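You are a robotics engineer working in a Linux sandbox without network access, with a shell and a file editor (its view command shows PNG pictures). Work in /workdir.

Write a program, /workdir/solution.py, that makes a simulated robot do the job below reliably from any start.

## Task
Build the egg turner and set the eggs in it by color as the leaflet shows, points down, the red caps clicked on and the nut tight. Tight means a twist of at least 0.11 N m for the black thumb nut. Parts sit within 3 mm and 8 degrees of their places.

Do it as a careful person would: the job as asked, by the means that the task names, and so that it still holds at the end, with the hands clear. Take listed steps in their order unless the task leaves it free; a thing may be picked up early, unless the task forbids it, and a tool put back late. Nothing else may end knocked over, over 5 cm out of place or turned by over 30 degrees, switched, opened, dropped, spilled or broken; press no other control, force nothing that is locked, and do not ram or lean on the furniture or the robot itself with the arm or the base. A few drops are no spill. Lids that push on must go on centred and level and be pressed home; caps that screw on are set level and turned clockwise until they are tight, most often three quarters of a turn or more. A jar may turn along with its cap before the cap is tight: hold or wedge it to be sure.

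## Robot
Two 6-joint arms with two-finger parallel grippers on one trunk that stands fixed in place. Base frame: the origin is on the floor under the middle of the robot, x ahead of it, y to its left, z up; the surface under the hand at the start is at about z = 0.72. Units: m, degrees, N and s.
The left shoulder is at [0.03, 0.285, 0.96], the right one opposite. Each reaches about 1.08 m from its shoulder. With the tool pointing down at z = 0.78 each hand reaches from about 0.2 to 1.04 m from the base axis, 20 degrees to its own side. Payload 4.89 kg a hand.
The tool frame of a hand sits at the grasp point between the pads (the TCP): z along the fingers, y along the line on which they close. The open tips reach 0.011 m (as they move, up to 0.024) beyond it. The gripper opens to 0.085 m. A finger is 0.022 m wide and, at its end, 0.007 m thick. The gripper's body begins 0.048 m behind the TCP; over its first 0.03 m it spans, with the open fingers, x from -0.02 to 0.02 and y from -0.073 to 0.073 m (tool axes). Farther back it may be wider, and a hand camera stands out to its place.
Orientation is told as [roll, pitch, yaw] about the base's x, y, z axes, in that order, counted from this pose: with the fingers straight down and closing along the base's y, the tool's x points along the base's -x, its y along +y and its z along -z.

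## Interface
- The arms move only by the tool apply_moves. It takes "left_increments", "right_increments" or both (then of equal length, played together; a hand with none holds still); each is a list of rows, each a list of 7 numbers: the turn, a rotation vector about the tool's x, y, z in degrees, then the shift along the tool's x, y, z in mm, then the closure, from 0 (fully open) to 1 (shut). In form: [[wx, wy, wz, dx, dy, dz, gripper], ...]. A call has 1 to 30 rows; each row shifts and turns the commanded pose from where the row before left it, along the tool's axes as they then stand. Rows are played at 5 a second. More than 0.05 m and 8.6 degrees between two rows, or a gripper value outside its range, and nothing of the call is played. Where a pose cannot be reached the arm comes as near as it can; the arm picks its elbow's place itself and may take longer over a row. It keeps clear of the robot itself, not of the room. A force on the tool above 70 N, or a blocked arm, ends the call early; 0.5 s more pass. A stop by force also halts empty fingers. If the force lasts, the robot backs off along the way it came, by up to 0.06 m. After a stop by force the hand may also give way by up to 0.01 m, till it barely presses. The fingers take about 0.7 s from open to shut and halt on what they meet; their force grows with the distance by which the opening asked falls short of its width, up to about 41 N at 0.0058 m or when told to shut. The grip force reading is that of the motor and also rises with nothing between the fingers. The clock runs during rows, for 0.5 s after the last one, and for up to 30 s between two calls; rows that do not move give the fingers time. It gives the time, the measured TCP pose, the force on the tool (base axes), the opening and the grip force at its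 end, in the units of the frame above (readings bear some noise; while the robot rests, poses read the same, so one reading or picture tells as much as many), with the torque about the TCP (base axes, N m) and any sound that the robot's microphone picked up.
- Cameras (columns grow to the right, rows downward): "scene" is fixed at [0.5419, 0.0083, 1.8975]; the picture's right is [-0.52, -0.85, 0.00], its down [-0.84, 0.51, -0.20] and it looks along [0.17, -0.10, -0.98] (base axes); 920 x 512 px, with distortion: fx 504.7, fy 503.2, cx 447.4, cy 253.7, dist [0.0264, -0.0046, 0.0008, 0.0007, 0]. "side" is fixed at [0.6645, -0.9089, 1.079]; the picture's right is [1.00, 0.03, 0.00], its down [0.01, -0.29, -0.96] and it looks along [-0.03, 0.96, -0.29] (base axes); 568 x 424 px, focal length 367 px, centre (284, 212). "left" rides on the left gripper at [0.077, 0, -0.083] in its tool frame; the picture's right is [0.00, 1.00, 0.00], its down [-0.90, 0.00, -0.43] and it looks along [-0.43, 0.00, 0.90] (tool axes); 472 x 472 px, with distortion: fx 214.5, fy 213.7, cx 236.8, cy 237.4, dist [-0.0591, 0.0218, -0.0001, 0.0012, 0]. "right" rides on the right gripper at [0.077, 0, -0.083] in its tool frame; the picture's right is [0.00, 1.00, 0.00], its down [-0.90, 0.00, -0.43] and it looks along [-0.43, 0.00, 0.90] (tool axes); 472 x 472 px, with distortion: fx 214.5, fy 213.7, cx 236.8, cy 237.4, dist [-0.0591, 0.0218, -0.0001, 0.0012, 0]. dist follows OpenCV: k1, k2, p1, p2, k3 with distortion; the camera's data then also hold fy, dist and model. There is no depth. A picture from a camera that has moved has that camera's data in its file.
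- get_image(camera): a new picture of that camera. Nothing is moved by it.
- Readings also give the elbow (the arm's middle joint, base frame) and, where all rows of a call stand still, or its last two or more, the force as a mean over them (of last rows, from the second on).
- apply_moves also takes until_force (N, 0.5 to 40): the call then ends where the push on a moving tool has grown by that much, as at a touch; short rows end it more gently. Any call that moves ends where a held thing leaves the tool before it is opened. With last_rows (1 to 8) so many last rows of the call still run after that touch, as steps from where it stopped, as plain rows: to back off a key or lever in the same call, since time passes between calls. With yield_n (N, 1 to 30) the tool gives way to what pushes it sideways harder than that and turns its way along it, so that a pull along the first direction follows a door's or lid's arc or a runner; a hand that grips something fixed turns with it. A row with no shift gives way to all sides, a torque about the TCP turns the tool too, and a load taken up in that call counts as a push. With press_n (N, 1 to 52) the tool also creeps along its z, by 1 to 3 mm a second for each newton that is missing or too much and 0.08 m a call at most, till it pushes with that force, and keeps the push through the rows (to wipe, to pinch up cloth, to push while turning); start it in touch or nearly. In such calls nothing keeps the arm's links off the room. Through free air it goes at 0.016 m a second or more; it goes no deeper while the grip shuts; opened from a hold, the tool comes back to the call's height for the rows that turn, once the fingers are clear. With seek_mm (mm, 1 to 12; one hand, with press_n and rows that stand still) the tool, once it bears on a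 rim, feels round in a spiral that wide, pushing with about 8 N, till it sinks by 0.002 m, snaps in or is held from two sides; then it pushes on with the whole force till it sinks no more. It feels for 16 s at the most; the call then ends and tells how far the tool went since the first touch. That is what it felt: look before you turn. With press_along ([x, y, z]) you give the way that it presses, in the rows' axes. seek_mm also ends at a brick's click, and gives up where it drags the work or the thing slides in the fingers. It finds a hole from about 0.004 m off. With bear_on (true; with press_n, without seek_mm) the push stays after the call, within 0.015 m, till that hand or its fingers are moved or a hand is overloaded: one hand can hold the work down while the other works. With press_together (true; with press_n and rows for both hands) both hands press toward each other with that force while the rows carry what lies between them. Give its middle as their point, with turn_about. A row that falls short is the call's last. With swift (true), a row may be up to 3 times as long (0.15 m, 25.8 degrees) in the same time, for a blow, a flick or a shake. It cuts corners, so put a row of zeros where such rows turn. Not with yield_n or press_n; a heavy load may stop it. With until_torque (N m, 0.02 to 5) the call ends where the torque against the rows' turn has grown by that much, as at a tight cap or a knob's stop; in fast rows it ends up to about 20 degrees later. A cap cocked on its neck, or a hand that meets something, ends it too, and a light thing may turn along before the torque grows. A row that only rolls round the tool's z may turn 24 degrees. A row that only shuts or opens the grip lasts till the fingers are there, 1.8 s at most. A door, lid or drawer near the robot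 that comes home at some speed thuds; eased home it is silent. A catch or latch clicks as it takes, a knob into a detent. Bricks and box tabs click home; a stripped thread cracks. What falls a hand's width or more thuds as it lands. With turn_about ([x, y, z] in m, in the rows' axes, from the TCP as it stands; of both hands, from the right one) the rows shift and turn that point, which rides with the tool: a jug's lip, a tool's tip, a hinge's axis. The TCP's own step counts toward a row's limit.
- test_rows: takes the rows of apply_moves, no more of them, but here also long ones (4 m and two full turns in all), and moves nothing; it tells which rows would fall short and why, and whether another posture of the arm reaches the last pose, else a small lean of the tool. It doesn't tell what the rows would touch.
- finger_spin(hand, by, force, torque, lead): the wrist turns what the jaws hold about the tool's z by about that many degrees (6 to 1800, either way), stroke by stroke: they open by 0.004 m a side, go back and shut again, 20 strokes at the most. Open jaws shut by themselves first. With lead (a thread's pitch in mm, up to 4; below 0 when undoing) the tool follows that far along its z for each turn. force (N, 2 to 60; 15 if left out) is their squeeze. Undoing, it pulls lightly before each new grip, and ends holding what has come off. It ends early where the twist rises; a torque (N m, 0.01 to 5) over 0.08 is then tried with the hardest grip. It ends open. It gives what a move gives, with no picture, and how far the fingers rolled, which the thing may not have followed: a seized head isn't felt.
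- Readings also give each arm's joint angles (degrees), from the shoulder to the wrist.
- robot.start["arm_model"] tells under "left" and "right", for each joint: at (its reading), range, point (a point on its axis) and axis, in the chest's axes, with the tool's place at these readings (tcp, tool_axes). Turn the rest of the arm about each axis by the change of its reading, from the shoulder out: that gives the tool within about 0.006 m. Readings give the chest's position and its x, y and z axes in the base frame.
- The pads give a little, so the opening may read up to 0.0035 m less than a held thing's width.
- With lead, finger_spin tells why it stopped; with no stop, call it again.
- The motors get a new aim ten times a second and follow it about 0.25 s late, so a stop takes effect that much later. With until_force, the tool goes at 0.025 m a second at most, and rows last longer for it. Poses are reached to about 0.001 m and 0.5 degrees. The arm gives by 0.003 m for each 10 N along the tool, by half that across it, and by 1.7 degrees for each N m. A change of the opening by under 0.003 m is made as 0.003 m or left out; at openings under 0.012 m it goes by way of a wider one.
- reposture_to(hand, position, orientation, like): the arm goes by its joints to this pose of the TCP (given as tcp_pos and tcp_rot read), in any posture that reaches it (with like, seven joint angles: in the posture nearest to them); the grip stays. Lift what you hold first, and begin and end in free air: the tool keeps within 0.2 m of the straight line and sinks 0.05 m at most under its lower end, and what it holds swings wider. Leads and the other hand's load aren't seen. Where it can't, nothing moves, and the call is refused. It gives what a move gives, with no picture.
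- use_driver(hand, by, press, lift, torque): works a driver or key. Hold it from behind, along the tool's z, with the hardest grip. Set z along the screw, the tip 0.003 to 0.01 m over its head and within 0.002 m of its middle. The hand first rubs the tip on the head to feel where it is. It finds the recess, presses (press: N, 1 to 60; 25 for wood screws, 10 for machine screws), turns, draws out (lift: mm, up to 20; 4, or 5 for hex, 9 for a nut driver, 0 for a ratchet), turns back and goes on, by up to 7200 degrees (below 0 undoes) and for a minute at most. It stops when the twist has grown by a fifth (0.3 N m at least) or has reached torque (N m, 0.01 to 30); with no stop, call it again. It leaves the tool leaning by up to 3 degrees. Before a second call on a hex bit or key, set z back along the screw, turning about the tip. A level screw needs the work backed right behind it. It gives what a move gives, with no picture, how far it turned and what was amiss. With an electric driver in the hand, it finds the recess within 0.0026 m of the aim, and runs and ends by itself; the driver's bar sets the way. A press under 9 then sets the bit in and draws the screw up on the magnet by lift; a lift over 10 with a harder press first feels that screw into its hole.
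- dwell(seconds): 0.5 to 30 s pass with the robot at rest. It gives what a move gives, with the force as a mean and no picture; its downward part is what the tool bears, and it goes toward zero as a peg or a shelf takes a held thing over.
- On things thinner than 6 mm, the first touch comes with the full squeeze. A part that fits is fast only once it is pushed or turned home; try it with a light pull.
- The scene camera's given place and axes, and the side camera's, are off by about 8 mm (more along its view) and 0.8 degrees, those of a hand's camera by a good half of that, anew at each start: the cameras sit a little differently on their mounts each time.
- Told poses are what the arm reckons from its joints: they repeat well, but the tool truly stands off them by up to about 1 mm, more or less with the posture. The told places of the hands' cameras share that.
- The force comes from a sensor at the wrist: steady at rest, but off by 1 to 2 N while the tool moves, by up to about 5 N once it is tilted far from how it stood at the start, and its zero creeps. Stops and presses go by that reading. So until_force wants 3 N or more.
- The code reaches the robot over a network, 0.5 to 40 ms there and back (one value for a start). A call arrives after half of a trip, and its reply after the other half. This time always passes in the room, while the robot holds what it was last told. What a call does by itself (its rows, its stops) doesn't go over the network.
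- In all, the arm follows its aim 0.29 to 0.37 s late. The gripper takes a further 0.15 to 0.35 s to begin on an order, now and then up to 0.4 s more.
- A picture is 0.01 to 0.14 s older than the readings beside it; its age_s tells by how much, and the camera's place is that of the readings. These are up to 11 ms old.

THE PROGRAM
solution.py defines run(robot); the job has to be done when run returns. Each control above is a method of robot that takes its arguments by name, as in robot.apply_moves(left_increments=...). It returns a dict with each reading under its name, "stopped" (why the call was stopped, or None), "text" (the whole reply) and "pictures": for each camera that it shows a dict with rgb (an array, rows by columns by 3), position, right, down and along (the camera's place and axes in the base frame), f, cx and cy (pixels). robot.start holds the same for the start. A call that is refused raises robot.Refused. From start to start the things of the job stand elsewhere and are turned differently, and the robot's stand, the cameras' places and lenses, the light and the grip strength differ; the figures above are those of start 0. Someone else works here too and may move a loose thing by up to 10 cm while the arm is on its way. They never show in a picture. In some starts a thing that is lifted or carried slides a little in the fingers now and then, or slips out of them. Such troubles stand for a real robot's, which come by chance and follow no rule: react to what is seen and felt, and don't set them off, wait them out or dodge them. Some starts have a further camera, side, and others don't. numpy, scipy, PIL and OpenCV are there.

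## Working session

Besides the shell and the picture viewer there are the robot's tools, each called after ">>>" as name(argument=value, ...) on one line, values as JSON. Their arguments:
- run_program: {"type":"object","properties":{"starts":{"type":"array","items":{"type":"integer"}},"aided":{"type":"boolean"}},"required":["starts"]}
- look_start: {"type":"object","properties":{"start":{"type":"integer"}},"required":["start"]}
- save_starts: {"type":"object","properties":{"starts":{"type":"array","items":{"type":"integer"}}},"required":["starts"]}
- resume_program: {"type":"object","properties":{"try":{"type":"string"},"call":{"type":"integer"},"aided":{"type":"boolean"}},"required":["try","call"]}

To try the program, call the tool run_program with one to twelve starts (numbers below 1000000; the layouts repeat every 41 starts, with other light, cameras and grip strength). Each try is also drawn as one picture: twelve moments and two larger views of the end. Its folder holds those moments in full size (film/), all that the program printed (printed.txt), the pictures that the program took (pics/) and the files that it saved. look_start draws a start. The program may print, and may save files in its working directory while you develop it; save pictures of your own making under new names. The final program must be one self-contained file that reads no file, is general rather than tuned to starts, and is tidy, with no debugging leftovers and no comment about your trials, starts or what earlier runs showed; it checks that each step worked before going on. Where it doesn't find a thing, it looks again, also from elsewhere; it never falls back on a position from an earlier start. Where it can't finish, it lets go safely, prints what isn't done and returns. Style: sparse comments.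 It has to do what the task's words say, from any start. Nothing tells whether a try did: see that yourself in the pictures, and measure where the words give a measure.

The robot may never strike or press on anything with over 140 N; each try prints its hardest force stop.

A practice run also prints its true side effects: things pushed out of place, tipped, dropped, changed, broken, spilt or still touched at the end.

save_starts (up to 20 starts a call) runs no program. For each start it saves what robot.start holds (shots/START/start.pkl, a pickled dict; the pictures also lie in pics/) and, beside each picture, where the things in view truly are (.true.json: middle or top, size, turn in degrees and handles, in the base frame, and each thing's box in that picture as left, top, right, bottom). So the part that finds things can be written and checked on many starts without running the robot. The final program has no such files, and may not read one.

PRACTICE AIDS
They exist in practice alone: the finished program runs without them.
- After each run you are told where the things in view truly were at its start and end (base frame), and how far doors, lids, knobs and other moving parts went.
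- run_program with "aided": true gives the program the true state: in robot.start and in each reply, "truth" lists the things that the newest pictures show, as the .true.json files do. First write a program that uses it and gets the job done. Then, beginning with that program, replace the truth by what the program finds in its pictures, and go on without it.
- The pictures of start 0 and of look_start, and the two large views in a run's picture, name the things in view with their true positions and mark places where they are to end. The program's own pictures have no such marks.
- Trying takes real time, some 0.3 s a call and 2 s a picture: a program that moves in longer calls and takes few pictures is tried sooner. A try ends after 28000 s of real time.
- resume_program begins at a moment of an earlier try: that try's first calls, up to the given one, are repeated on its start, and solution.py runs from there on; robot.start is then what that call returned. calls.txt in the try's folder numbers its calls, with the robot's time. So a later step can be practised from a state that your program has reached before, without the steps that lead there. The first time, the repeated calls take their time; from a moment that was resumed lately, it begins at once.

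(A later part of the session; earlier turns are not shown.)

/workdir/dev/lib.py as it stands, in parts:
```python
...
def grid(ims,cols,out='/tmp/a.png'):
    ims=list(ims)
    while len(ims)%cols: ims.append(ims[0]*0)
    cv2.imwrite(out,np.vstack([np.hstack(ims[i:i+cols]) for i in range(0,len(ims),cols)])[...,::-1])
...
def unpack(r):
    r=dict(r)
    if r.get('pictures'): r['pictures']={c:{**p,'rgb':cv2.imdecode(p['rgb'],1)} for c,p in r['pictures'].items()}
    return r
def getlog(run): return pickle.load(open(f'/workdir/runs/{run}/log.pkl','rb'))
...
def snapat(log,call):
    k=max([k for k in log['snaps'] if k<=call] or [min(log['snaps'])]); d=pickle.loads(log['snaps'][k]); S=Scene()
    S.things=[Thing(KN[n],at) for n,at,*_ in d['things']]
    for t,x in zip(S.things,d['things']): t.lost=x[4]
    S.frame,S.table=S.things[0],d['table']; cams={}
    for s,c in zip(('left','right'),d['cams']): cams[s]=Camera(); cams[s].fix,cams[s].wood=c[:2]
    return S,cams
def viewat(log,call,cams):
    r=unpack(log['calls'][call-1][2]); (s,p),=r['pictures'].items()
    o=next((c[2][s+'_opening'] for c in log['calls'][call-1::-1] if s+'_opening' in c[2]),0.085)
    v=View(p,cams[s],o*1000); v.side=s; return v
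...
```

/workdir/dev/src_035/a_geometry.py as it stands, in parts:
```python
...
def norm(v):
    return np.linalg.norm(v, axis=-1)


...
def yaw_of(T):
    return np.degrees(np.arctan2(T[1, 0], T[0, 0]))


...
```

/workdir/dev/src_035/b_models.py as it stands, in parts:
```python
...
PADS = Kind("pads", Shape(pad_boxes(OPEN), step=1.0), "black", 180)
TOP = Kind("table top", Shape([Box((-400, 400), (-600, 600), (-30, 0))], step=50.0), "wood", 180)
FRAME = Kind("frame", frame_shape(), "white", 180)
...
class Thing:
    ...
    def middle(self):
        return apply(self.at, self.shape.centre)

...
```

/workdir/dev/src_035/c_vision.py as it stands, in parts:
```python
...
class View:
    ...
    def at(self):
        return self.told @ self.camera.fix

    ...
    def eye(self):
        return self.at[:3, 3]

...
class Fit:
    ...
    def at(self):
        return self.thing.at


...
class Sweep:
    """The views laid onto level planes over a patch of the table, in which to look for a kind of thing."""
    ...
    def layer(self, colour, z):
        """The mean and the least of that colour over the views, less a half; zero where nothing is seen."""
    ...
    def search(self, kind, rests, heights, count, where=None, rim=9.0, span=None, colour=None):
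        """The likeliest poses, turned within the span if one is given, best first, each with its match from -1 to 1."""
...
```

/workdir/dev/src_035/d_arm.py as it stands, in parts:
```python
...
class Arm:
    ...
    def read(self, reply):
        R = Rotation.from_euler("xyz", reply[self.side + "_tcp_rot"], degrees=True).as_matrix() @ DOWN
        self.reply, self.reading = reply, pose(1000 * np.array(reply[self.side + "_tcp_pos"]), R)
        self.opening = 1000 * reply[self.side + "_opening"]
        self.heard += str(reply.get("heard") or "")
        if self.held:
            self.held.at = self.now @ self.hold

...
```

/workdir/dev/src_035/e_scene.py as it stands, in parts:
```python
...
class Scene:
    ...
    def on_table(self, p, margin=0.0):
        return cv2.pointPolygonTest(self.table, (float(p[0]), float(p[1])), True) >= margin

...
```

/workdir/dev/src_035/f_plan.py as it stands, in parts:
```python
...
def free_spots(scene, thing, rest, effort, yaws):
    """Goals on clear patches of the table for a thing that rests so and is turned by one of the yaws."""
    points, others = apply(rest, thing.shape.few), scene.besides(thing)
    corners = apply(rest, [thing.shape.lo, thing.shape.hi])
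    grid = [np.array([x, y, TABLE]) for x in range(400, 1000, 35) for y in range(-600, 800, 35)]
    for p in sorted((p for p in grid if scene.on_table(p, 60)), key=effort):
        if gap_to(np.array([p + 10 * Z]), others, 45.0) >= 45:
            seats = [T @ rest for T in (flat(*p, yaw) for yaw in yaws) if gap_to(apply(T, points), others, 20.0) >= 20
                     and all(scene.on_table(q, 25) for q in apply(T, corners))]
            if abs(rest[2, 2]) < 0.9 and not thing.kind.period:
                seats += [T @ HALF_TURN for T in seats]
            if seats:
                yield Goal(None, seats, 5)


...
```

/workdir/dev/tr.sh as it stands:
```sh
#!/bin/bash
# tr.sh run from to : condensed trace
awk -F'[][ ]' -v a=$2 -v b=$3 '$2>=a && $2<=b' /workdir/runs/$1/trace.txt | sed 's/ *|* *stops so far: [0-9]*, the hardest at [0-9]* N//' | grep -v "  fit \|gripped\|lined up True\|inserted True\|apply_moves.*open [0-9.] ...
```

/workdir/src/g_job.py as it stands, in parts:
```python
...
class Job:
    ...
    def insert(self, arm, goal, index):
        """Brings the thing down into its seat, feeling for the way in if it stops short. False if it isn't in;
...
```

```bash
cd /workdir; dev/tr.sh 036_start537 0 260 | head -90
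```

```text
[20 35.8]   add egg board [ 766.23 -296.55  730.86] lean 0 yaw 90
[20 35.8]   add cradle [790.15 188.82 752.07] lean 0 yaw 1
[20 35.8]   add cradle [719.97 281.05 751.42] lean 0 yaw 1
[20 35.8]   add cradle [766.39 351.16 751.35] lean 0 yaw -1
[20 35.8]   add link bar [1019.39  346.84  730.76] lean 0 yaw 170
[20 35.8]   add cap [ 970.32 -237.5   727.76] lean 0 yaw 0
[20 35.8]   add cap [954.79 -99.76 727.72] lean 0 yaw -0
[20 35.8]   add cap [ 919.37 -156.89  727.81] lean 0 yaw -0
[20 35.8]   add white egg [ 878.5  -225.39  748.35] lean 0 yaw -1
[20 35.8]   add white egg [ 728.77 -296.37  758.14] lean 0 yaw -9
[20 35.8]   add blue egg [ 742.39 -467.38  741.13] lean 84 yaw 4
[20 35.8]   add blue egg [ 558.74 -156.71  740.6 ] lean 70 yaw -78
[20 35.8]   add brown egg [ 611.56 -400.76  748.05] lean 4 yaw -1
[20 35.8]   add brown egg [ 803.36 -296.4   758.96] lean 2 yaw -8
[20 35.8]   add thumb nut [ 792.5  -495.63  726.71] lean 0 yaw 0
[20 35.8]  search [790.2   -1.23 752.35] ['motor']
[58 127.8]   add motor [ 536.78 -312.65  758.06] lean 0 yaw 124
[58 127.8] == REARRANGE blue egg [ 742.39 -467.38  741.13] lean 84
[69 153.4]  pick right cost 14.4 at [ 750.68 -469.12  749.17] lean 48 roll 2 thing lean 84
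[75 159.8]    apply_moves {'until_force': 3} z 766.5 F [-0.2, 1.0, -0.8] open 0.042 stopped in row 16 (right hand): the force on the tool changed by as mu
[78 168.3]    apply_moves {'until_force': 3} z 785.7 F [1.0, -1.2, 0.4] open 0.042 stopped in row 15 (right hand): the force on the tool changed by as mu
[86 186.1]  lowered to 0.0 blue egg [ -59.73 -219.72   36.63] lean [-0.06 -0.15]
[89 188.6]  put blue egg [ -58.7  -219.87   36.86] lean [-0.18 -0.01]
[89 188.6] == REARRANGE blue egg [ 558.74 -156.71  740.6 ] lean 70
[99 202.9]  pick right cost 12.9 at [ 560.39 -162.1   751.12] lean 30 roll 101 thing lean 73
[105 209.8]    apply_moves {'until_force': 3} z 769.0 F [-0.3, 1.0, -0.8] open 0.0428 stopped in row 13 (right hand): the force on the tool changed by as mu
[108 218.3]    apply_moves {'until_force': 3} z 798.1 F [-1.0, 2.8, -0.5] open 0.0428 stopped in row 16 (right hand): the force on the tool changed by as mu
[116 235.6]  lowered to -0.4 blue egg [  14.74 -221.1    36.05] lean [0.18 0.16]
[119 238.0]  put blue egg [  15.09 -221.09   36.56] lean [0.08 0.03]
[119 238.0] === ATTEMPT cradle 1
[122 248.7]  pick left cost 0.6 at [766.12 352.37 745.68] lean 0 roll -6 thing lean 0
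[132 265.5] ### DROPPED [788.74   7.46 841.68]
[133 266.7]  search [788.74   7.46 841.68] ['cradle']
[139 276.2]   add cradle [786.94   4.32 759.8 ] lean 0 yaw -46
[139 276.2] !!! MISHAP the cradle slipped out
[139 276.2] === ATTEMPT cradle 1
[141 283.5]  pick left cost 4.1 at [786.87   4.55 753.53] lean 0 roll -25 thing lean 0
[152 301.0]  lowered to -0.3 cradle [ -0.01 -34.8   19.66] lean [ 0.   -0.24] yaw 0.1
[156 303.7]  put cradle [ -0.37 -34.97  19.99] lean [0.07 0.19] yaw 0.2
[156 303.7] === ATTEMPT cradle 2
[158 305.7]  pick left cost 0.3 at [790.1  189.08 745.68] lean 0 roll 9 thing lean 0
[169 322.4]  lowered to 0.3 cradle [ 0.05 35.   20.27] lean [ 0.2  -0.11] yaw -0.0
[173 325.1]  put cradle [-0.42 35.28 20.02] lean [0.16 0.24] yaw 0.2
[175 326.7]  pick left cost 1.0 at [789.67 -36.01 765.74] lean 0 roll 23 thing lean 0
[186 341.6]  lowered to -0.3 cradle [-354.61   -4.4    -0.09] lean [ 0.08 -0.11] yaw 45.1
[188 342.8]    apply_moves {} z 799.9 F [0.1, -0.1, -0.3] open 0.026 heard: thud
[189 344.1]  search [435.  -5. 752.] ['cradle']
```

View /workdir/runs/036_start537/film.png

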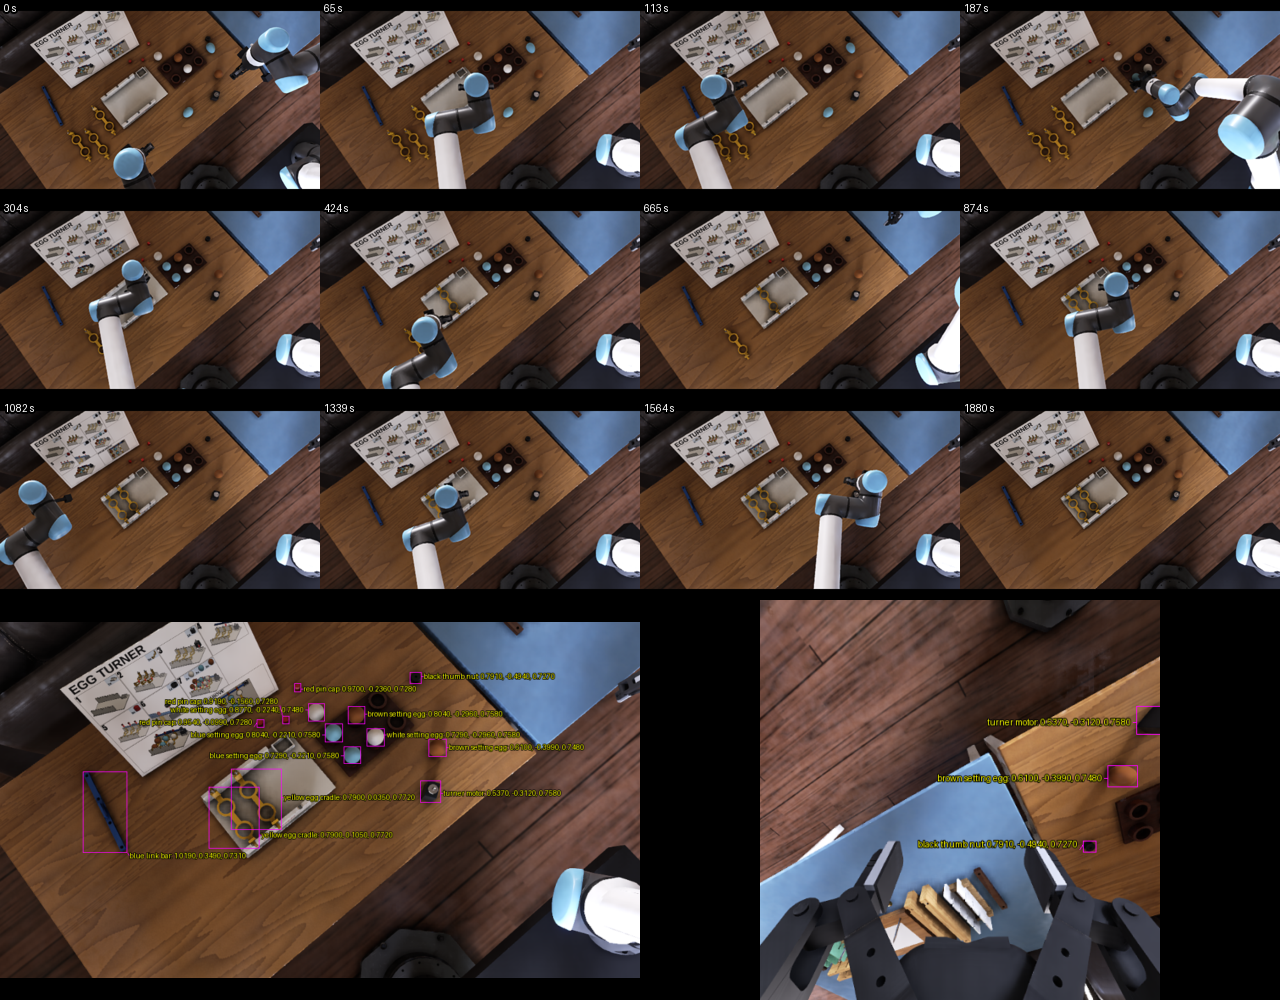

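```bash
cd /workdir; cat > dev/r3.py <<'EOF'
exec(open('/workdir/dev/lib.py').read())
for run in sys.argv[1:]:
    log=getlog(run)
    if log.get('resume') or not log.get('snaps'): continue
    d=pickle.loads(log['snaps'][min(log['snaps'])]); T=d['table']; F=d['things'][0][1]
    c=T.mean(0); print(run,'front %.0f'%np.sort(T[:,0])[:2].mean(),'mid y %.0f'%c[1],'yaw %.1f'%np.degrees(np.arctan2(*(T[0]-T[1])[::-1])),'frame %.0f %.0f %.1f'%(F[0,3],F[1,3],yaw_of(F)))
EOF
R=$(ls runs/*/log.pkl | cut -d/ -f2 | grep "^0\(2[0-9]\|3[0-9]\)"); python3 dev/r3.py $R; python3 dev/m1.py 2>&1 | head -3; cat dev/m1.py
```

```text
020_start165 front 434 mid y 102 yaw -71.6 frame 791 -0 -0.0
020_start167 front 386 mid y -113 yaw -86.6 frame 740 51 -0.1
020_start168 front 440 mid y -32 yaw -45.0 frame 790 -0 0.1
020_start174 front 332 mid y 140 yaw -45.0 frame 690 100 0.0
020_start177 front 338 mid y 199 yaw -78.7 frame 689 50 0.0
020_start180 front 440 mid y 316 yaw -63.4 frame 790 100 -0.0
020_start183 front 440 mid y 257 yaw -80.5 frame 789 101 0.1
020_start195 front 287 mid y 319 yaw -45.0 frame 640 250 -0.1
020_start201 front 410 mid y 193 yaw -45.0 frame 790 101 -0.0
026_start1014 front 435 mid y 98 yaw 0.0 frame 790 100 -0.0
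026_start1016 front 435 mid y 98 yaw 0.0 frame 790 100 0.0
026_start1019 front 385 mid y 49 yaw 0.0 frame 740 51 0.1
026_start1025 front 442 mid y 4 yaw 0.0 frame 791 -0 -0.1
026_start1031 front 336 mid y 104 yaw 0.0 frame 690 100 -0.0
026_start1037 front 336 mid y 98 yaw 0.0 frame 691 100 -0.1
026_start1044 front 435 mid y 100 yaw 0.0 frame 790 102 0.0
026_start1045 front 292 mid y 248 yaw 0.0 frame 640 250 0.0
026_start1064 front 291 mid y 348 yaw 0.0 frame 640 350 -0.1
026_start1074 front 442 mid y 104 yaw 0.0 frame 790 100 -0.0
026_start1077 front 336 mid y 105 yaw 0.0 frame 690 101 0.0
026_start193 front 391 mid y 98 yaw 0.0 frame 740 100 0.0
029_start1002 front 341 mid y 98 yaw 0.0 frame 690 100 0.1
029_start1012 front 286 mid y 349 yaw 0.0 frame 640 351 -0.0
029_start1061 front 436 mid y 105 yaw 0.0 frame 791 101 -0.0
029_start1067 front 436 mid y -1 yaw 0.0 frame 790 1 -0.1
029_start1075 front 442 mid y 99 yaw 0.0 frame 791 101 -0.0
029_start210 front 336 mid y 98 yaw 0.0 frame 690 100 -0.0
029_start220 front 436 mid y 49 yaw 0.0 frame 790 51 0.1
029_start226 front 436 mid y 5 yaw 0.0 frame 791 1 -0.0
029_start228 front 385 mid y 54 yaw 0.0 frame 740 50 0.0
029_start229 front 292 mid y 348 yaw 0.0 frame 640 350 -0.1
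029_start238 front 436 mid y 104 yaw 0.0 frame 790 100 -0.1
029_start243 front 441 mid y 99 yaw 0.0 frame 790 101 -0.0
031_start1009 front 441 mid y -2 yaw 0.0 frame 789 -0 -0.0
031_start1011 front 335 mid y 149 yaw 0.0 frame 690 151 0.0
031_start1013 front 391 mid y 98 yaw 0.0 frame 740 100 0.0
031_start1078 front 335 mid y 98 yaw 0.0 frame 689 100 -0.0
031_start246 front 436 mid y -1 yaw 0.0 frame 790 1 0.0
031_start250 front 441 mid y -1 yaw 0.0 frame 790 1 -0.0
031_start253 front 385 mid y 49 yaw 0.0 frame 739 51 0.1
031_start265 front 437 mid y 99 yaw 0.0 frame 791 101 -0.1
031_start273 front 335 mid y 149 yaw 0.0 frame 690 151 -0.1
031_start278 front 441 mid y 98 yaw 0.0 frame 790 100 -0.0
031_start281 front 386 mid y 54 yaw 0.0 frame 741 50 -0.0
031_start300 front 336 mid y 49 yaw 0.0 frame 690 51 0.0
033_start441 front 291 mid y 248 yaw 0.0 frame 640 250 0.0
033_start448 front 435 mid y 104 yaw 0.0 frame 790 100 -0.2
036_start513 front 435 mid y 4 yaw 0.0 frame 790 -0 -0.0
036_start537 front 346 mid y -3 yaw 0.0 frame 790 -1 -0.0
036_start551 front 337 mid y 99 yaw 0.0 frame 691 101 0.0
Traceback (most recent call last):
  File "/workdir/dev/m1.py", line 2, in <module>
    log=getlog(sys.argv[1]); ims=[]
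import sys; sys.path.insert(0,'/workdir/dev'); from lib import *
log=getlog(sys.argv[1]); ims=[]
for k in map(int,sys.argv[3:]):
    r=unpack(log['calls'][k-1][2]); 
    for c,p in r['pictures'].items():
        im=(255*(p['rgb']/255.)**0.75).astype(np.uint8).copy(); cv2.putText(im,f'{k} {c}',(4,14),0,0.5,(255,255,0),1); ims.append(im)
grid(ims,int(sys.argv[2]))
```

```bash
cd /workdir; cat > dev/r4.py <<'EOF'
exec(open('/workdir/dev/lib.py').read())
def survey_views(run):
    log=getlog(run); k=min(log['snaps']); S,cams=snapat(log,k)
    calls=[i+1 for i in range(k) if log['calls'][i][0]=='get_image'][:10]
    V=[viewat(log,c,cams) for c in calls]
    st=unpack(log['start'])['pictures']
    V0=[View(st[s],cams[s],85.3) for s in ('left','right')]
    return S,V0+V[:4]+[V[5],V[8]]
if __name__=='__main__':
    ims=[]
    for run in sys.argv[1:]:
        S,V=survey_views(run); m=S.frame.middle[:2]
        sw=Sweep(V,[S.frame],m-(800,1100),m+(800,1100),6.0); mean,least=sw.layer('wood',-0.1)
        W=sw.planes[-0.1]; rgb=sum(cv2.remap(v.image.astype(np.float32),uv,None,1)*w[...,None] for v,(w,uv) in zip(V,W))/(sum(w for w,_ in W)[...,None]+1e-6)
        for im in (255*(rgb/255)**0.7,np.dstack([(mean+.5)*255]*3),np.dstack([(least+.5)*255]*3)):
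            im=cv2.resize(np.clip(im,0,255).astype(np.uint8),None,fx=1.6,fy=1.6); cv2.polylines(im,[((S.table-sw.lo)[:,::-1]/6*1.6).astype(np.int32)],True,(0,255,0)); ims.append(im)
    grid(ims,3)
EOF
python3 dev/r4.py 036_start537 036_start513 036_start551
```

```text
(no output)
```

View /tmp/a.png

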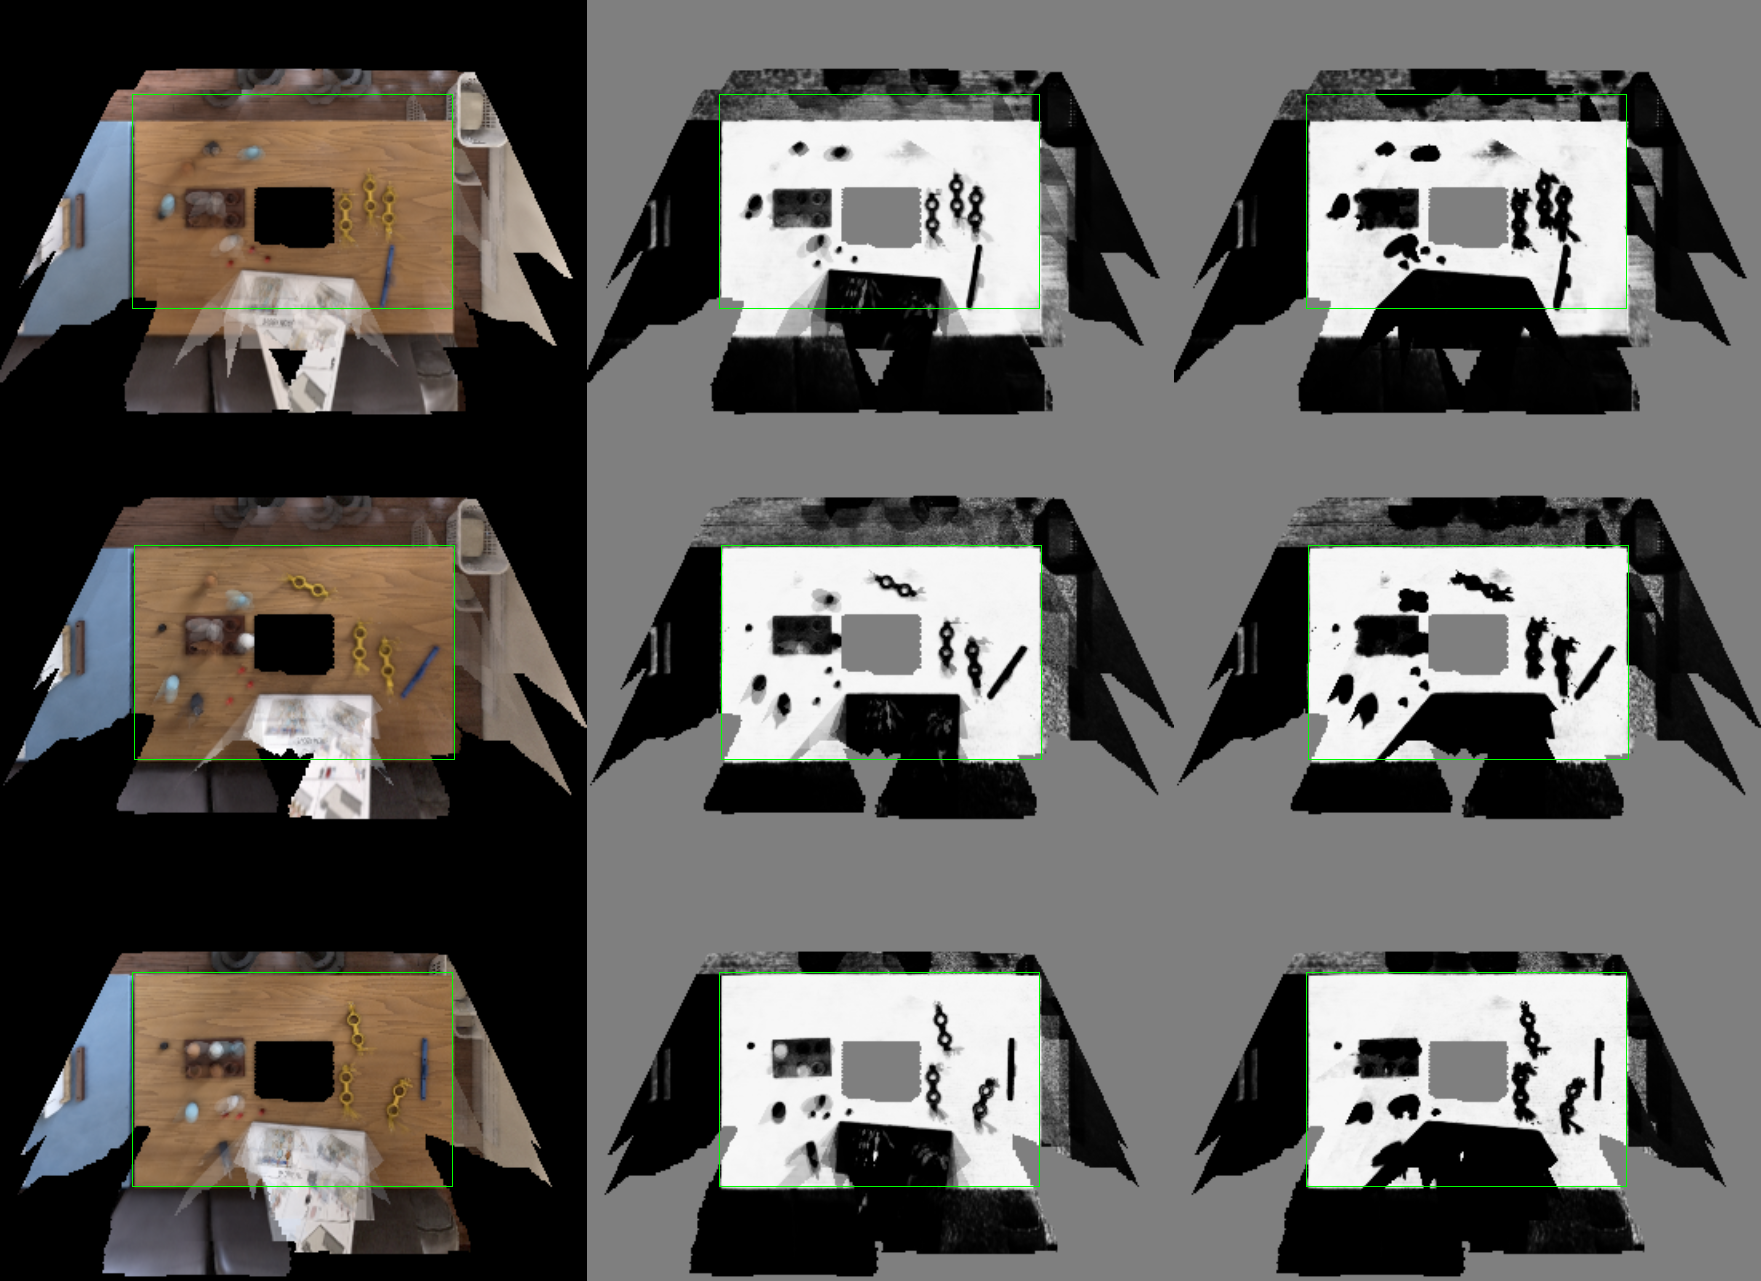

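```bash
cd /workdir; sed -n 1,95p src/c_vision.py
```

```text
# ---------------------------------------------------------------- pictures

MOUNT = pose((77, 0, -83), Rotation.from_euler("xyz", [-25.5, 0, 90], degrees=True).as_matrix())

# Against the table's wood: log red/green, log blue/green, their spread, and the range of log brightness.
TINTS = {"wood": (0.02, -0.02, 0.14, -1.6, 0.8), "grey": (-0.33, 0.48, 0.15, -3.0, 2.0),
         "blue": (-0.68, 0.62, 0.14, -0.3, 2.0), "navy": (-0.9, 1.2, 0.2, -2.2, -0.3),
         "red": (0.9, 0.25, 0.22, -2.4, 0.0), "board": (0.25, 0.27, 0.15, -2.6, -1.1),
         "yellow": (-0.03, -0.75, 0.22, -1.2, 1.2)}


class Camera:
    """What is known of one hand's camera: how it truly sits on its mount and how it shows the wood."""

    def __init__(self):
        self.fix, self.wood = np.eye(4), np.array([0.4, -0.54])


class View:
    def __init__(self, picture, camera, opening):
        self.image = np.asarray(picture["rgb"]).astype(np.float32)
        self.size = np.array(self.image.shape[1::-1])
        axes = np.array([picture["right"], picture["down"], picture["along"]], float).T
        self.told = pose(1000 * np.array(picture["position"]), Rotation.from_matrix(axes).as_matrix())
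        self.f = np.array([picture["f"], picture.get("fy", picture["f"])], float)
        self.c = np.array([picture["cx"], picture["cy"]], float) - 0.5
        self.dist = np.array(picture.get("dist", np.zeros(5)), float)
        self.camera, self.opening = camera, opening
        self.tool = self.told @ inv(MOUNT)
        self.tints, self.maps, self.depths = self.against_wood(), {}, {}

    @property
    def at(self):
        return self.told @ self.camera.fix

    @property
    def eye(self):
        return self.at[:3, 3]

    def against_wood(self):
        logs = np.log(cv2.GaussianBlur(self.image, (0, 0), 0.7) + 4)
        tints = np.dstack([logs[..., 0] - logs[..., 1], logs[..., 2] - logs[..., 1], logs[..., 1]])
        some = tints[::3, ::3].reshape(-1, 3)
        wood = np.r_[self.camera.wood, np.percentile(some[:, 2], 90) - 0.9]
        for reach in (0.3, 0.2, 0.12):
            near = (norm(some[:, :2] - wood[:2]) < reach) & (some[:, 2] > 3.2)
            if near.mean() > 0.02:
                wood = np.median(some[near], 0)
        self.camera.wood = (self.camera.wood + wood[:2]) / 2
        return tints - wood.astype(np.float32)

    def colour(self, name):
        """For each pixel, how likely it shows that colour."""
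        if not self.maps:
            a, b, light = np.moveaxis(self.tints, 2, 0)
            costs = np.array([((a - ta) ** 2 + (b - tb) ** 2) / spread ** 2
                              + ((light - np.clip(light, low, high)) / 0.2) ** 2
                              for ta, tb, spread, low, high in TINTS.values()])
            odds = np.exp((costs.min(0) - costs) / 3)
            self.maps = dict(zip(TINTS, odds / odds.sum(0)))
            self.maps["white"] = self.maps["grey"] * np.clip((light + 0.8) / 0.7, 0, 1)
            self.maps["black"] = self.maps["grey"] * np.clip((0.4 - light) / 0.6, 0, 1)
            self.maps["any"] = 1 - self.maps["wood"]
            warmth = cv2.GaussianBlur(a + 0.35 * b + 0.05 * light, (0, 0), 1.0)
            self.maps["brown"] = self.maps["wood"] * np.clip(warmth / 0.11, 0, 1)
        return self.maps[name]

    def pixels(self, P):
        """Pixels of points given in the camera's frame."""
        x, y = (P[:, :2] / np.maximum(P[:, 2:], 1e-3)).T
        k1, k2, p1, p2, k3 = self.dist
        r = np.minimum(x * x + y * y, 4.0)
        gain = 1 + r * (k1 + r * (k2 + r * k3))
        bent = np.stack([x * gain + 2 * p1 * x * y + p2 * (r + 2 * x * x),
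                         y * gain + 2 * p2 * x * y + p1 * (r + 2 * y * y)], 1)
        return bent * self.f + self.c

    def project(self, P):
        return self.pixels(apply(inv(self.at), np.atleast_2d(P)))

    def rays(self, uv):
        K = np.array([[self.f[0], 0, self.c[0]], [0, self.f[1], self.c[1]], [0, 0, 1]])
        q = cv2.undistortPoints(np.asarray(uv, float).reshape(-1, 1, 2), K, self.dist)[:, 0]
        return unit(np.c_[q, np.ones(len(q))]) @ self.at[:3, :3].T

    def inside(self, uv, margin=4):
        return ((uv > margin) & (uv < self.size - 1 - margin)).all(-1)

    def cover(self, things, grow=1):
        """A half-size picture of the distance to the nearest of the gripper and the things."""
        width, height = self.size // 2
        depth = np.full((height, width), 1e4, np.float32)
        for shape, at in [(gripper_shape(round(self.opening)), self.tool)] + [(t.shape, t.at) for t in things]:
```

```bash
cd /workdir; python3 - <<'EOF'
import sys; sys.path.insert(0,'dev'); from ed import sub
sub('src/c_vision.py',('''            self.maps["any"] = 1 - self.maps["wood"]
''','''            self.maps["any"], self.maps["bare"] = 1 - self.maps["wood"], np.maximum(self.maps["wood"], 0.5)
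'''))
sub('src/b_models.py',('''step=50.0), "wood", 180)''','''step=50.0), "bare", 180)'''))
EOF
cat > dev/r5.py <<'EOF'
_a=__import__('sys').argv; __name__='x'; exec(open('/workdir/dev/r4.py').read())
for run in _a[1:]:
    log=getlog(run)
    if log.get('resume') or not log.get('snaps'): continue
    try: S,V=survey_views(run)
    except Exception as e: print(run,'skip',repr(e)[:50]); continue
    m=S.frame.middle[:2]; sw=Sweep(V,[S.frame],m-(800,1100),m+(800,1100),6.0); out=[]
    for col in ('wood','bare'):
        tops=sw.search(TOP,[np.eye(4)],(-0.1,),2,norm(sw.xy-m)<400,24,(-8,9),col)
        out.append(col+' '+' '.join('(%+.0f %+.0f y%.0f: %.2f)'%(*(t.at[:2,3]-S.frame.at[:2,3]-(50,0)),yaw_of(t.at),v) for t,v in tops))
    print(run,' | '.join(out),flush=True)
EOF
R=$(ls runs/*/log.pkl | cut -d/ -f2 | grep "^0\(2[6-9]\|3[0-9]\)"); python3 dev/r5.py $R
```

```text
026_start1014 wood (-4 -2 y0: 0.53) (-124 -2 y0: 0.45) | bare (-4 +4 y0: 0.30) (-4 -68 y0: 0.23)
026_start1016 wood (-4 -2 y0: 0.55) (-82 -2 y0: 0.47) | bare (-4 -2 y0: 0.31) (-34 +226 y-8: 0.18)
026_start1019 wood (-4 -2 y0: 0.58) (-88 -2 y0: 0.50) | bare (-4 -2 y0: 0.31) (-82 -2 y0: 0.25)
026_start1025 wood (+2 +4 y0: 0.55) (-88 +4 y0: 0.51) | bare (-4 +4 y0: 0.31) (-4 -92 y0: 0.22)
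026_start1031 wood (-4 +4 y0: 0.60) (-208 +4 y0: 0.35) | bare (-4 +4 y0: 0.32) (-4 +202 y0: 0.19)
026_start1037 wood (-4 -2 y0: 0.58) (-4 -104 y0: 0.43) | bare (-4 -2 y0: 0.32) (-4 -104 y0: 0.23)
026_start1044 wood (-4 -2 y0: 0.60) (-88 -2 y0: 0.49) | bare (-4 -2 y0: 0.29) (-4 -134 y0: 0.21)
026_start1045 wood (+2 -2 y0: 0.55) (+2 -80 y0: 0.43) | bare (+2 -2 y0: 0.29) (-70 -2 y0: 0.23)
026_start1064 wood (+2 -2 y0: 0.59) (+2 -290 y0: 0.29) | bare (-4 -2 y0: 0.31) (-4 +202 y0: 0.18)
026_start1074 wood (+2 +4 y0: 0.55) (-76 +4 y0: 0.50) | bare (-4 +4 y0: 0.32) (-4 -104 y0: 0.23)
026_start1077 wood (-4 +4 y0: 0.58) (-166 +4 y0: 0.38) | bare (-4 +4 y0: 0.32) (-4 +196 y0: 0.19)
026_start193 wood (+2 -2 y0: 0.59) (-52 -2 y0: 0.54) | bare (+2 -2 y0: 0.32) (-4 -104 y0: 0.22)
029_start1002 wood (+2 -2 y0: 0.59) (+2 -128 y0: 0.39) | bare (+2 -2 y0: 0.32) (-106 -2 y0: 0.24)
029_start1012 wood (-4 -2 y0: 0.60) (-4 -128 y0: 0.43) | bare (-4 -2 y0: 0.31) (-4 -128 y0: 0.22)
029_start1061 wood (-4 +4 y0: 0.55) (-40 -206 y8: 0.31) | bare (-4 +4 y0: 0.31) (-184 +4 y0: 0.22)
029_start1067 wood (-4 -2 y0: 0.57) (-94 -2 y0: 0.47) | bare (-4 -2 y0: 0.31) (-4 -206 y0: 0.19)
029_start1075 wood (+2 -2 y0: 0.55) (-94 -2 y0: 0.52) | bare (-4 -2 y0: 0.31) (-4 +100 y0: 0.22)
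029_start210 wood (-4 -2 y0: 0.53) (-4 +70 y0: 0.36) | bare (-4 -2 y0: 0.31) (-4 +70 y0: 0.21)
029_start220 wood (-4 -2 y0: 0.53) (-88 -2 y0: 0.47) | bare (-4 -2 y0: 0.32) (-4 -146 y0: 0.21)
029_start226 wood (-4 +4 y0: 0.53) (-76 +4 y0: 0.47) | bare (-4 +4 y0: 0.31) (-4 +226 y0: 0.18)
029_start228 wood (-4 +4 y0: 0.51) (-76 -2 y0: 0.50) | bare (-4 +4 y0: 0.30) (-4 -104 y0: 0.21)
029_start229 wood (+2 -2 y0: 0.57) (-88 -2 y0: 0.37) | bare (-4 -2 y0: 0.31) (-4 -296 y0: 0.18)
029_start238 wood (-4 +4 y0: 0.61) (-94 +4 y0: 0.50) | bare (-4 -2 y0: 0.32) (-106 +4 y0: 0.24)
029_start243 wood (+2 -2 y0: 0.47) (-88 -2 y0: 0.45) | bare (-4 +4 y0: 0.31) (-58 +4 y0: 0.25)
031_start1009 wood (+2 -2 y0: 0.54) (-118 -2 y0: 0.46) | bare (-4 +4 y0: 0.31) (-4 -182 y0: 0.20)
031_start1011 wood (-4 -2 y0: 0.61) (-16 -98 y4: 0.44) | bare (-4 -2 y0: 0.33) (-4 -98 y0: 0.23)
031_start1013 wood (+2 -2 y0: 0.55) (-58 -2 y0: 0.49) | bare (+2 -2 y0: 0.31) (-4 +94 y0: 0.20)
031_start1078 wood (-4 -2 y0: 0.58) (-4 -104 y0: 0.43) | bare (-4 -2 y0: 0.31) (-4 -104 y0: 0.23)
031_start246 wood (-4 -2 y0: 0.52) (-94 -2 y0: 0.48) | bare (-4 -2 y0: 0.31) (-4 -188 y0: 0.19)
031_start250 wood (+2 -2 y0: 0.52) (-118 -2 y0: 0.46) | bare (+2 +4 y0: 0.30) (+2 +124 y0: 0.20)
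031_start253 wood (-4 -2 y0: 0.63) (-4 +214 y0: 0.32) | bare (-4 -2 y0: 0.33) (-4 +298 y0: 0.19)
031_start265 wood (-4 -2 y0: 0.58) (-88 -2 y0: 0.49) | bare (-4 -2 y0: 0.31) (-4 -134 y0: 0.21)
031_start273 wood (-4 -2 y0: 0.55) (-16 -98 y4: 0.42) | bare (+2 -2 y0: 0.31) (-4 -98 y0: 0.22)
031_start278 wood (+2 -2 y0: 0.55) (-94 -2 y0: 0.47) | bare (-4 -2 y0: 0.31) (-4 -110 y0: 0.23)
031_start281 wood (-4 +4 y0: 0.62) (-166 +4 y0: 0.37) | bare (-4 +4 y0: 0.32) (-148 +4 y0: 0.23)
031_start300 wood (-4 -2 y0: 0.66) (-208 -2 y0: 0.39) | bare (-4 -2 y0: 0.33) (-202 +4 y0: 0.22)
033_start441 wood (+2 -2 y0: 0.61) (+2 -254 y0: 0.33) | bare (+2 -2 y0: 0.31) (-4 +220 y0: 0.18)
033_start448 wood (-4 +4 y0: 0.57) (-70 +4 y0: 0.51) | bare (-4 +4 y0: 0.32) (-4 -176 y0: 0.19)
036_start513 wood (-4 +4 y0: 0.51) (-106 +4 y0: 0.47) | bare (-4 +4 y0: 0.31) (-100 +4 y0: 0.23)
036_start537 wood (-94 -2 y0: 0.52) (-4 -2 y0: 0.52) | bare (-4 +4 y0: 0.30) (-4 -260 y0: 0.19)
036_start551 wood (-4 -2 y0: 0.58) (-4 -128 y0: 0.39) | bare (-4 +4 y0: 0.32) (-100 +4 y0: 0.25)
```

```bash
cd /workdir; grep -h "until_force': 3}" runs/034_*/trace.txt runs/036_*/trace.txt | cut -c1-330 | head -40; echo; dev/tr.sh 036_start537 69 119; echo; dev/tr.sh 036_start551 20 200
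```

```text
[9 588.0]    apply_moves {'until_force': 3} z 779.3 F [0.9, -0.7, 1.5] open 0.042 stopped in row 3 (right hand): the force on the tool changed by as muc
[12 599.2]    apply_moves {'until_force': 3} z 777.0 F [1.1, -0.7, 0.6] open 0.042 
[13 630.2]    apply_moves {'until_force': 3} z 777.4 F [1.2, -0.7, 1.4] open 0.042 
[14 643.1]    apply_moves {'until_force': 3} z 807.5 F [1.0, -0.4, 1.0] open 0.042 
[15 653.9]    apply_moves {'until_force': 3} z 806.1 F [1.0, -0.4, 0.6] open 0.042 
[32 676.9]    apply_moves {'until_force': 3} z 780.5 F [1.0, -0.2, -0.2] open 0.0416 stopped in row 4 (right hand): the force on the tool changed by as muc
[35 687.7]    apply_moves {'until_force': 3} z 790.0 F [1.0, -0.5, -0.6] open 0.0416 
[36 706.4]    apply_moves {'until_force': 3} z 791.3 F [1.0, -0.7, -0.2] open 0.0416 
[38 715.3]    apply_moves {'until_force': 3} z 803.4 F [1.2, -0.6, -0.4] open 0.0416 
[69 764.4]    apply_moves {'until_force': 3} z 769.3 F [0.1, 0.4, 0.4] open 0.0424 
[70 783.3]    apply_moves {'until_force': 3} z 793.3 F [-0.6, -0.4, -0.4] open 0.0424 
[71 795.9]    apply_moves {'until_force': 3} z 793.4 F [-1.2, -0.4, -0.3] open 0.0424 
[85 813.5]    apply_moves {'until_force': 3} z 771.3 F [-0.2, -0.5, -0.2] open 0.0424 
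[86 832.1]    apply_moves {'until_force': 3} z 799.9 F [0.2, 0.4, -0.4] open 0.0424 
[87 844.2]    apply_moves {'until_force': 3} z 799.5 F [0.9, -0.3, -0.5] open 0.0424 
[103 863.5]    apply_moves {'until_force': 3} z 788.0 F [0.0, -0.4, -0.1] open 0.0424 
[104 878.3]    apply_moves {'until_force': 3} z 800.3 F [-0.1, -0.3, -0.1] open 0.0424 
[119 907.9]    apply_moves {'until_force': 3} z 778.7 F [1.3, -0.5, -0.1] open 0.0424 
[120 924.5]    apply_moves {'until_force': 3} z 801.4 F [1.1, 0.1, -0.6] open 0.0424 
[135 950.7]    apply_moves {'until_force': 3} z 781.3 F [0.9, 0.3, -0.1] open 0.0428 stopped in row 3 (right hand): the force on the tool changed by as muc
[138 954.0]    apply_moves {'until_force': 3} z 800.4 F [0.6, 0.1, -0.1] open 0.0428 
[171 1005.3]    apply_moves {'until_force': 3} z 800.1 F [0.6, 0.3, -0.2] open 0.042 
[172 1024.8]    apply_moves {'until_force': 3} z 800.4 F [0.6, 0.0, 0.0] open 0.042 
[186 1041.8]    apply_moves {'until_force': 3} z 799.0 F [1.0, -0.6, 0.5] open 0.042 
[215 1103.0]    apply_moves {'until_force': 3} z 798.9 F [-0.3, -0.1, 0.3] open 0.0424 
[37 77.1]    apply_moves {'until_force': 3} z 795.7 F [0.1, 0.1, -1.2] open 0.0425 stopped in row 19 (right hand): the force on the tool changed by as mu
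[40 83.1]    apply_moves {'until_force': 3} z 796.4 F [1.3, 1.3, -1.0] open 0.0425 
[75 159.8]    apply_moves {'until_force': 3} z 766.5 F [-0.2, 1.0, -0.8] open 0.042 stopped in row 16 (right hand): the force on the tool changed by as mu
[78 168.3]    apply_moves {'until_force': 3} z 785.7 F [1.0, -1.2, 0.4] open 0.042 stopped in row 15 (right hand): the force on the tool changed by as mu
[81 176.8]    apply_moves {'until_force': 3} z 803.6 F [1.1, -2.2, 0.0] open 0.042 
[105 209.8]    apply_moves {'until_force': 3} z 769.0 F [-0.3, 1.0, -0.8] open 0.0428 stopped in row 13 (right hand): the force on the tool changed by as mu
[108 218.3]    apply_moves {'until_force': 3} z 798.1 F [-1.0, 2.8, -0.5] open 0.0428 stopped in row 16 (right hand): the force on the tool changed by as mu
[111 227.0]    apply_moves {'until_force': 3} z 803.4 F [-2.1, 3.7, -1.4] open 0.0428 

[69 153.4]  pick right cost 14.4 at [ 750.68 -469.12  749.17] lean 48 roll 2 thing lean 84
[75 159.8]    apply_moves {'until_force': 3} z 766.5 F [-0.2, 1.0, -0.8] open 0.042 stopped in row 16 (right hand): the force on the tool changed by as mu
[78 168.3]    apply_moves {'until_force': 3} z 785.7 F [1.0, -1.2, 0.4] open 0.042 stopped in row 15 (right hand): the force on the tool changed by as mu
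[86 186.1]  lowered to 0.0 blue egg [ -59.73 -219.72   36.63] lean [-0.06 -0.15]
[89 188.6]  put blue egg [ -58.7  -219.87   36.86] lean [-0.18 -0.01]
[89 188.6] == REARRANGE blue egg [ 558.74 -156.71  740.6 ] lean 70
[99 202.9]  pick right cost 12.9 at [ 560.39 -162.1   751.12] lean 30 roll 101 thing lean 73
[105 209.8]    apply_moves {'until_force': 3} z 769.0 F [-0.3, 1.0, -0.8] open 0.0428 stopped in row 13 (right hand): the force on the tool changed by as mu
[108 218.3]    apply_moves {'until_force': 3} z 798.1 F [-1.0, 2.8, -0.5] open 0.0428 stopped in row 16 (right hand): the force on the tool changed by as mu
[116 235.6]  lowered to -0.4 blue egg [  14.74 -221.1    36.05] lean [0.18 0.16]
[119 238.0]  put blue egg [  15.09 -221.09   36.56] lean [0.08 0.03]
[119 238.0] === ATTEMPT cradle 1

[20 33.3]   add egg board [ 652.34 -196.82  731.3 ] lean 0 yaw 92
[20 33.3]   add cradle [760.08 294.36 752.05] lean 0 yaw 2
[20 33.3]   add cradle [546.71 330.92 751.59] lean 0 yaw -169
[20 33.3]   add cradle [808.48 481.07 751.91] lean 0 yaw -18
[20 33.3]   add link bar [694.61 584.65 730.88] lean 0 yaw -1
[20 33.3]   add motor [ 984.6  -162.46  757.97] lean 0 yaw -166
[20 33.3]   add cap [864.91 -99.84 727.75] lean 0 yaw 0
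[20 33.3]   add cap [850.27 -17.87 727.74] lean 0 yaw 0
[20 33.3]   add cap [ 860.08 -153.82  727.76] lean 0 yaw -0
[20 33.3]   add white egg [ 614.63 -198.09  758.78] lean 2 yaw -4
[20 33.3]   add white egg [ 802.96 -117.54  748.11] lean 1 yaw -2
[20 33.3]   add blue egg [ 611.97 -123.08  757.83] lean 1 yaw -1
[20 33.3]   add blue egg [ 830.35 -279.78  749.15] lean 3 yaw -0
[20 33.3]   add brown egg [ 617.31 -272.9   758.97] lean 1 yaw 1
[20 33.3]   add brown egg [ 689.99 -195.02  757.59] lean 3 yaw -0
[20 33.3]   add thumb nut [ 607.11 -384.71  726.79] lean 0 yaw 0
[20 33.3] === ATTEMPT cradle 1
[22 48.2]  pick left cost 0.4 at [759.72 294.09 746.14] lean 0 roll 1 thing lean 0
[32 64.5] ### DROPPED [691.92 141.25 842.56]
[33 65.7]  search [691.92 141.25 842.56] ['cradle']
[39 75.1]   add cradle [691.94 141.37 760.36] lean 0 yaw -41
[39 75.1] !!! MISHAP the cradle slipped out
[39 75.1] === ATTEMPT cradle 1
[41 81.7]  pick left cost 3.9 at [691.72 141.64 754.08] lean 0 roll -28 thing lean 0
[52 98.4]  lowered to -0.4 cradle [  0.47 -35.    19.6 ] lean [ 0.14 -0.07] yaw -0.0
[56 101.0]  put cradle [  0.61 -34.95  19.92] lean [-0.01  0.31] yaw -0.2
[56 101.0] === ATTEMPT cradle 2
[58 104.0]  pick left cost 0.8 at [808.3  481.19 745.93] lean 0 roll -33 thing lean 0
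[69 121.1]  lowered to -0.0 cradle [ 0.47 35.22 19.97] lean [-0.09  0.04] yaw 0.0
[73 123.7]  put cradle [ 0.38 34.73 19.98] lean [0.01 0.24] yaw -0.1
[75 125.3]  pick left cost 1.2 at [691.56  65.88 766.56] lean 0 roll 18 thing lean 0
[86 140.8]  lowered to 0.8 cradle [-290.58 -105.22    0.49] lean [ 0.24 -0.09] yaw -90.1
[89 143.3]  put cradle [-290.32 -105.93   -0.21] lean [-0.13  0.02] yaw -90.3
[89 143.3] ### SNEAKED to [400.56  -5.16 752.13]
[89 143.3] === ATTEMPT cradle 3
[92 155.5]  pick right cost 3.6 at [545.68 330.72 745.68] lean 0 roll -37 thing lean 0
[103 175.3]  lowered to -0.6 cradle [  0.91 104.84  19.42] lean [-0.    0.02] yaw -0.0
[107 177.9]  put cradle [  1.14 104.85  19.82] lean [ 0.09 -0.07] yaw 0.1
[107 177.9] === REVIEW
[113 189.0]  search [690.41  65.52 772.29] ['cradle']
[131 220.6]   add cradle [399.79  -4.88 752.47] lean 0 yaw -90
[131 220.6]    cradle 1 False None
[131 220.6]    cradle 2 True cradle [ 0.38 34.73 19.98] lean [0.01 0.24] yaw -0.1
[131 220.6]    cradle 3 True cradle [  1.14 104.85  19.82] lean [ 0.09 -0.07] yaw 0.1
[131 220.6]    motor False None
[131 220.6]    link bar False None
[131 220.6]    cap 1 False None
[131 220.6]    cap 2 False None
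[131 220.6]    cap 3 False None
[131 220.6]    thumb nut False None
[131 220.6]    back brown egg False None
[131 220.6]    front brown egg False None
[131 220.6]    back blue egg False None
[131 220.6]    front blue egg False None
[131 220.6]    back white egg False None
[131 220.6]    front white egg False None
[131 220.6] === ATTEMPT cradle 1
[133 227.6]  pick right cost 2.7 at [399.23  -5.18 745.86] lean 0 roll 54 thing lean 0
[139 234.2]    apply_moves {} z 847.8 F [-0.4, 0.1, -0.6] open 0.0 stopped in row 6 (right hand): the held thing left the tool
[140 237.3]  search [461.3    9.51 853.86] ['cradle']
[146 245.5]   add cradle [443.64 -22.35 732.5 ] lean 110 yaw -125
[146 245.5] !!! MISHAP the cradle slipped out
[146 245.5] === ATTEMPT cradle 1
[146 245.5] == REARRANGE cradle [443.64 -22.35 732.5 ] lean 110
[148 263.4]  pick right cost 13.9 at [427.71 -11.49 762.34] lean 20 roll 31 thing lean 110
[159 281.2]  lowered to -0.0 cradle [-289.34 -104.93   15.57] lean [-10.79 -41.25] yaw 75.2
[162 283.8]  put cradle [-288.05 -105.17   15.54] lean [-10.88 -40.86] yaw 75.2
[162 283.8] === ATTEMPT cradle 1
[162 283.8] == REARRANGE cradle [380.62   0.62 759.18] lean 42
[164 288.5]  search [380.62   0.62 759.18] ['cradle']
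[170 298.3]   add cradle [387.58  -1.69 752.41] lean 0 yaw 77
[170 298.3] !!! MISHAP the cradle wasn't where it had been
[170 298.3] === ATTEMPT cradle 1
[172 305.9]  pick right cost 1.2 at [387.6   -1.84 745.94] lean 0 roll 39 thing lean 0
[183 323.4]  lowered to -0.0 cradle [ -0.39 -35.08  19.96] lean [0.04 0.16] yaw 0.2
[187 325.9]  put cradle [ -0.15 -35.16  20.02] lean [-0.23  0.04] yaw 0.2
[187 325.9] === REVIEW
[193 336.4]    cradle 1 True cradle [ -0.15 -35.16  20.02] lean [-0.23  0.04] yaw 0.2
[193 336.4]    cradle 2 True cradle [ 0.38 34.73 19.98] lean [0.01 0.24] yaw -0.1
[193 336.4]    cradle 3 True cradle [  1.14 104.85  19.82] lean [ 0.09 -0.07] yaw 0.1
[193 336.4]    motor False None
[193 336.4]    link bar False None
[193 336.4]    cap 1 False None
[193 336.4]    cap 2 False None
[193 336.4]    cap 3 False None
[193 336.4]    thumb nut False None
[193 336.4]    back brown egg False None
[193 336.4]    front brown egg False None
[193 336.4]    back blue egg False None
[193 336.4]    front blue egg False None
[193 336.4]    back white egg False None
[193 336.4]    front white egg False None
[194 343.1] END cpu 63
```

```bash
cd /workdir; python3 - <<'EOF'
import sys; sys.path.insert(0,'dev'); from ed import sub
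sub('src/f_plan.py',('''if scene.on_table(p, 60)), key=effort)''','''if scene.on_table(p, 90)), key=effort)'''))
EOF
sed -n 60,80p dev/p1.py; ls shots | tr '\n' ' '; ls /tmp/lay*.pkl | wc -l
```

```text
        rng=np.random.default_rng(n)
        for k,r in ((CRADLE,1),(MOTOR,1+n%2),(BAR,1),(CAP,1),(NUT,1)):
            t=S.of(k)[0]; t.at=flat(*t.at[:2,3],TABLE,yaw_of(t.at)+(rng.uniform(0,360) if k in (CAP,NUT,MOTOR) else 0))@k.rests[r]
        t=S.of(CAP)[1]; t.at=t.at@CAP.rests[2]
    out=[dostep(job,step) for step in job.steps]
    print(n,S.frame.at[:2,3].round(),'' if ok else 'noleaf',*pre,'|',' '.join(out[:3]),'| m',out[3],'b',out[4],'| c',*out[5:8],'| n',out[8],'| e',*out[9:],'t%.0f'%(time.time()-t0),flush=True)
0 1 10 1001 1002 1003 1004 1005 1006 1007 1008 1009 1010 1011 1012 1013 1014 1015 1016 1017 1018 1019 1020 1021 1022 1023 1025 1026 1027 1028 1029 1030 1031 1032 1033 1034 1035 1036 1037 1038 1039 1040 1041 1042 1043 1044 1045 1046 1047 1048 1049 1050 1051 1052 1053 1054 1055 1056 1057 1058 1059 1060 1061 1062 1063 1064 1066 1067 1068 1069 1070 1071 1072 1073 1074 1075 1076 1077 1078 1079 1080 1081 1082 11 12 13 14 15 16 17 18 19 2 20 21 22 23 24 25 26 27 28 29 3 30 31 32 33 34 35 36 37 38 39 4 5 6 7 8 9 40
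```

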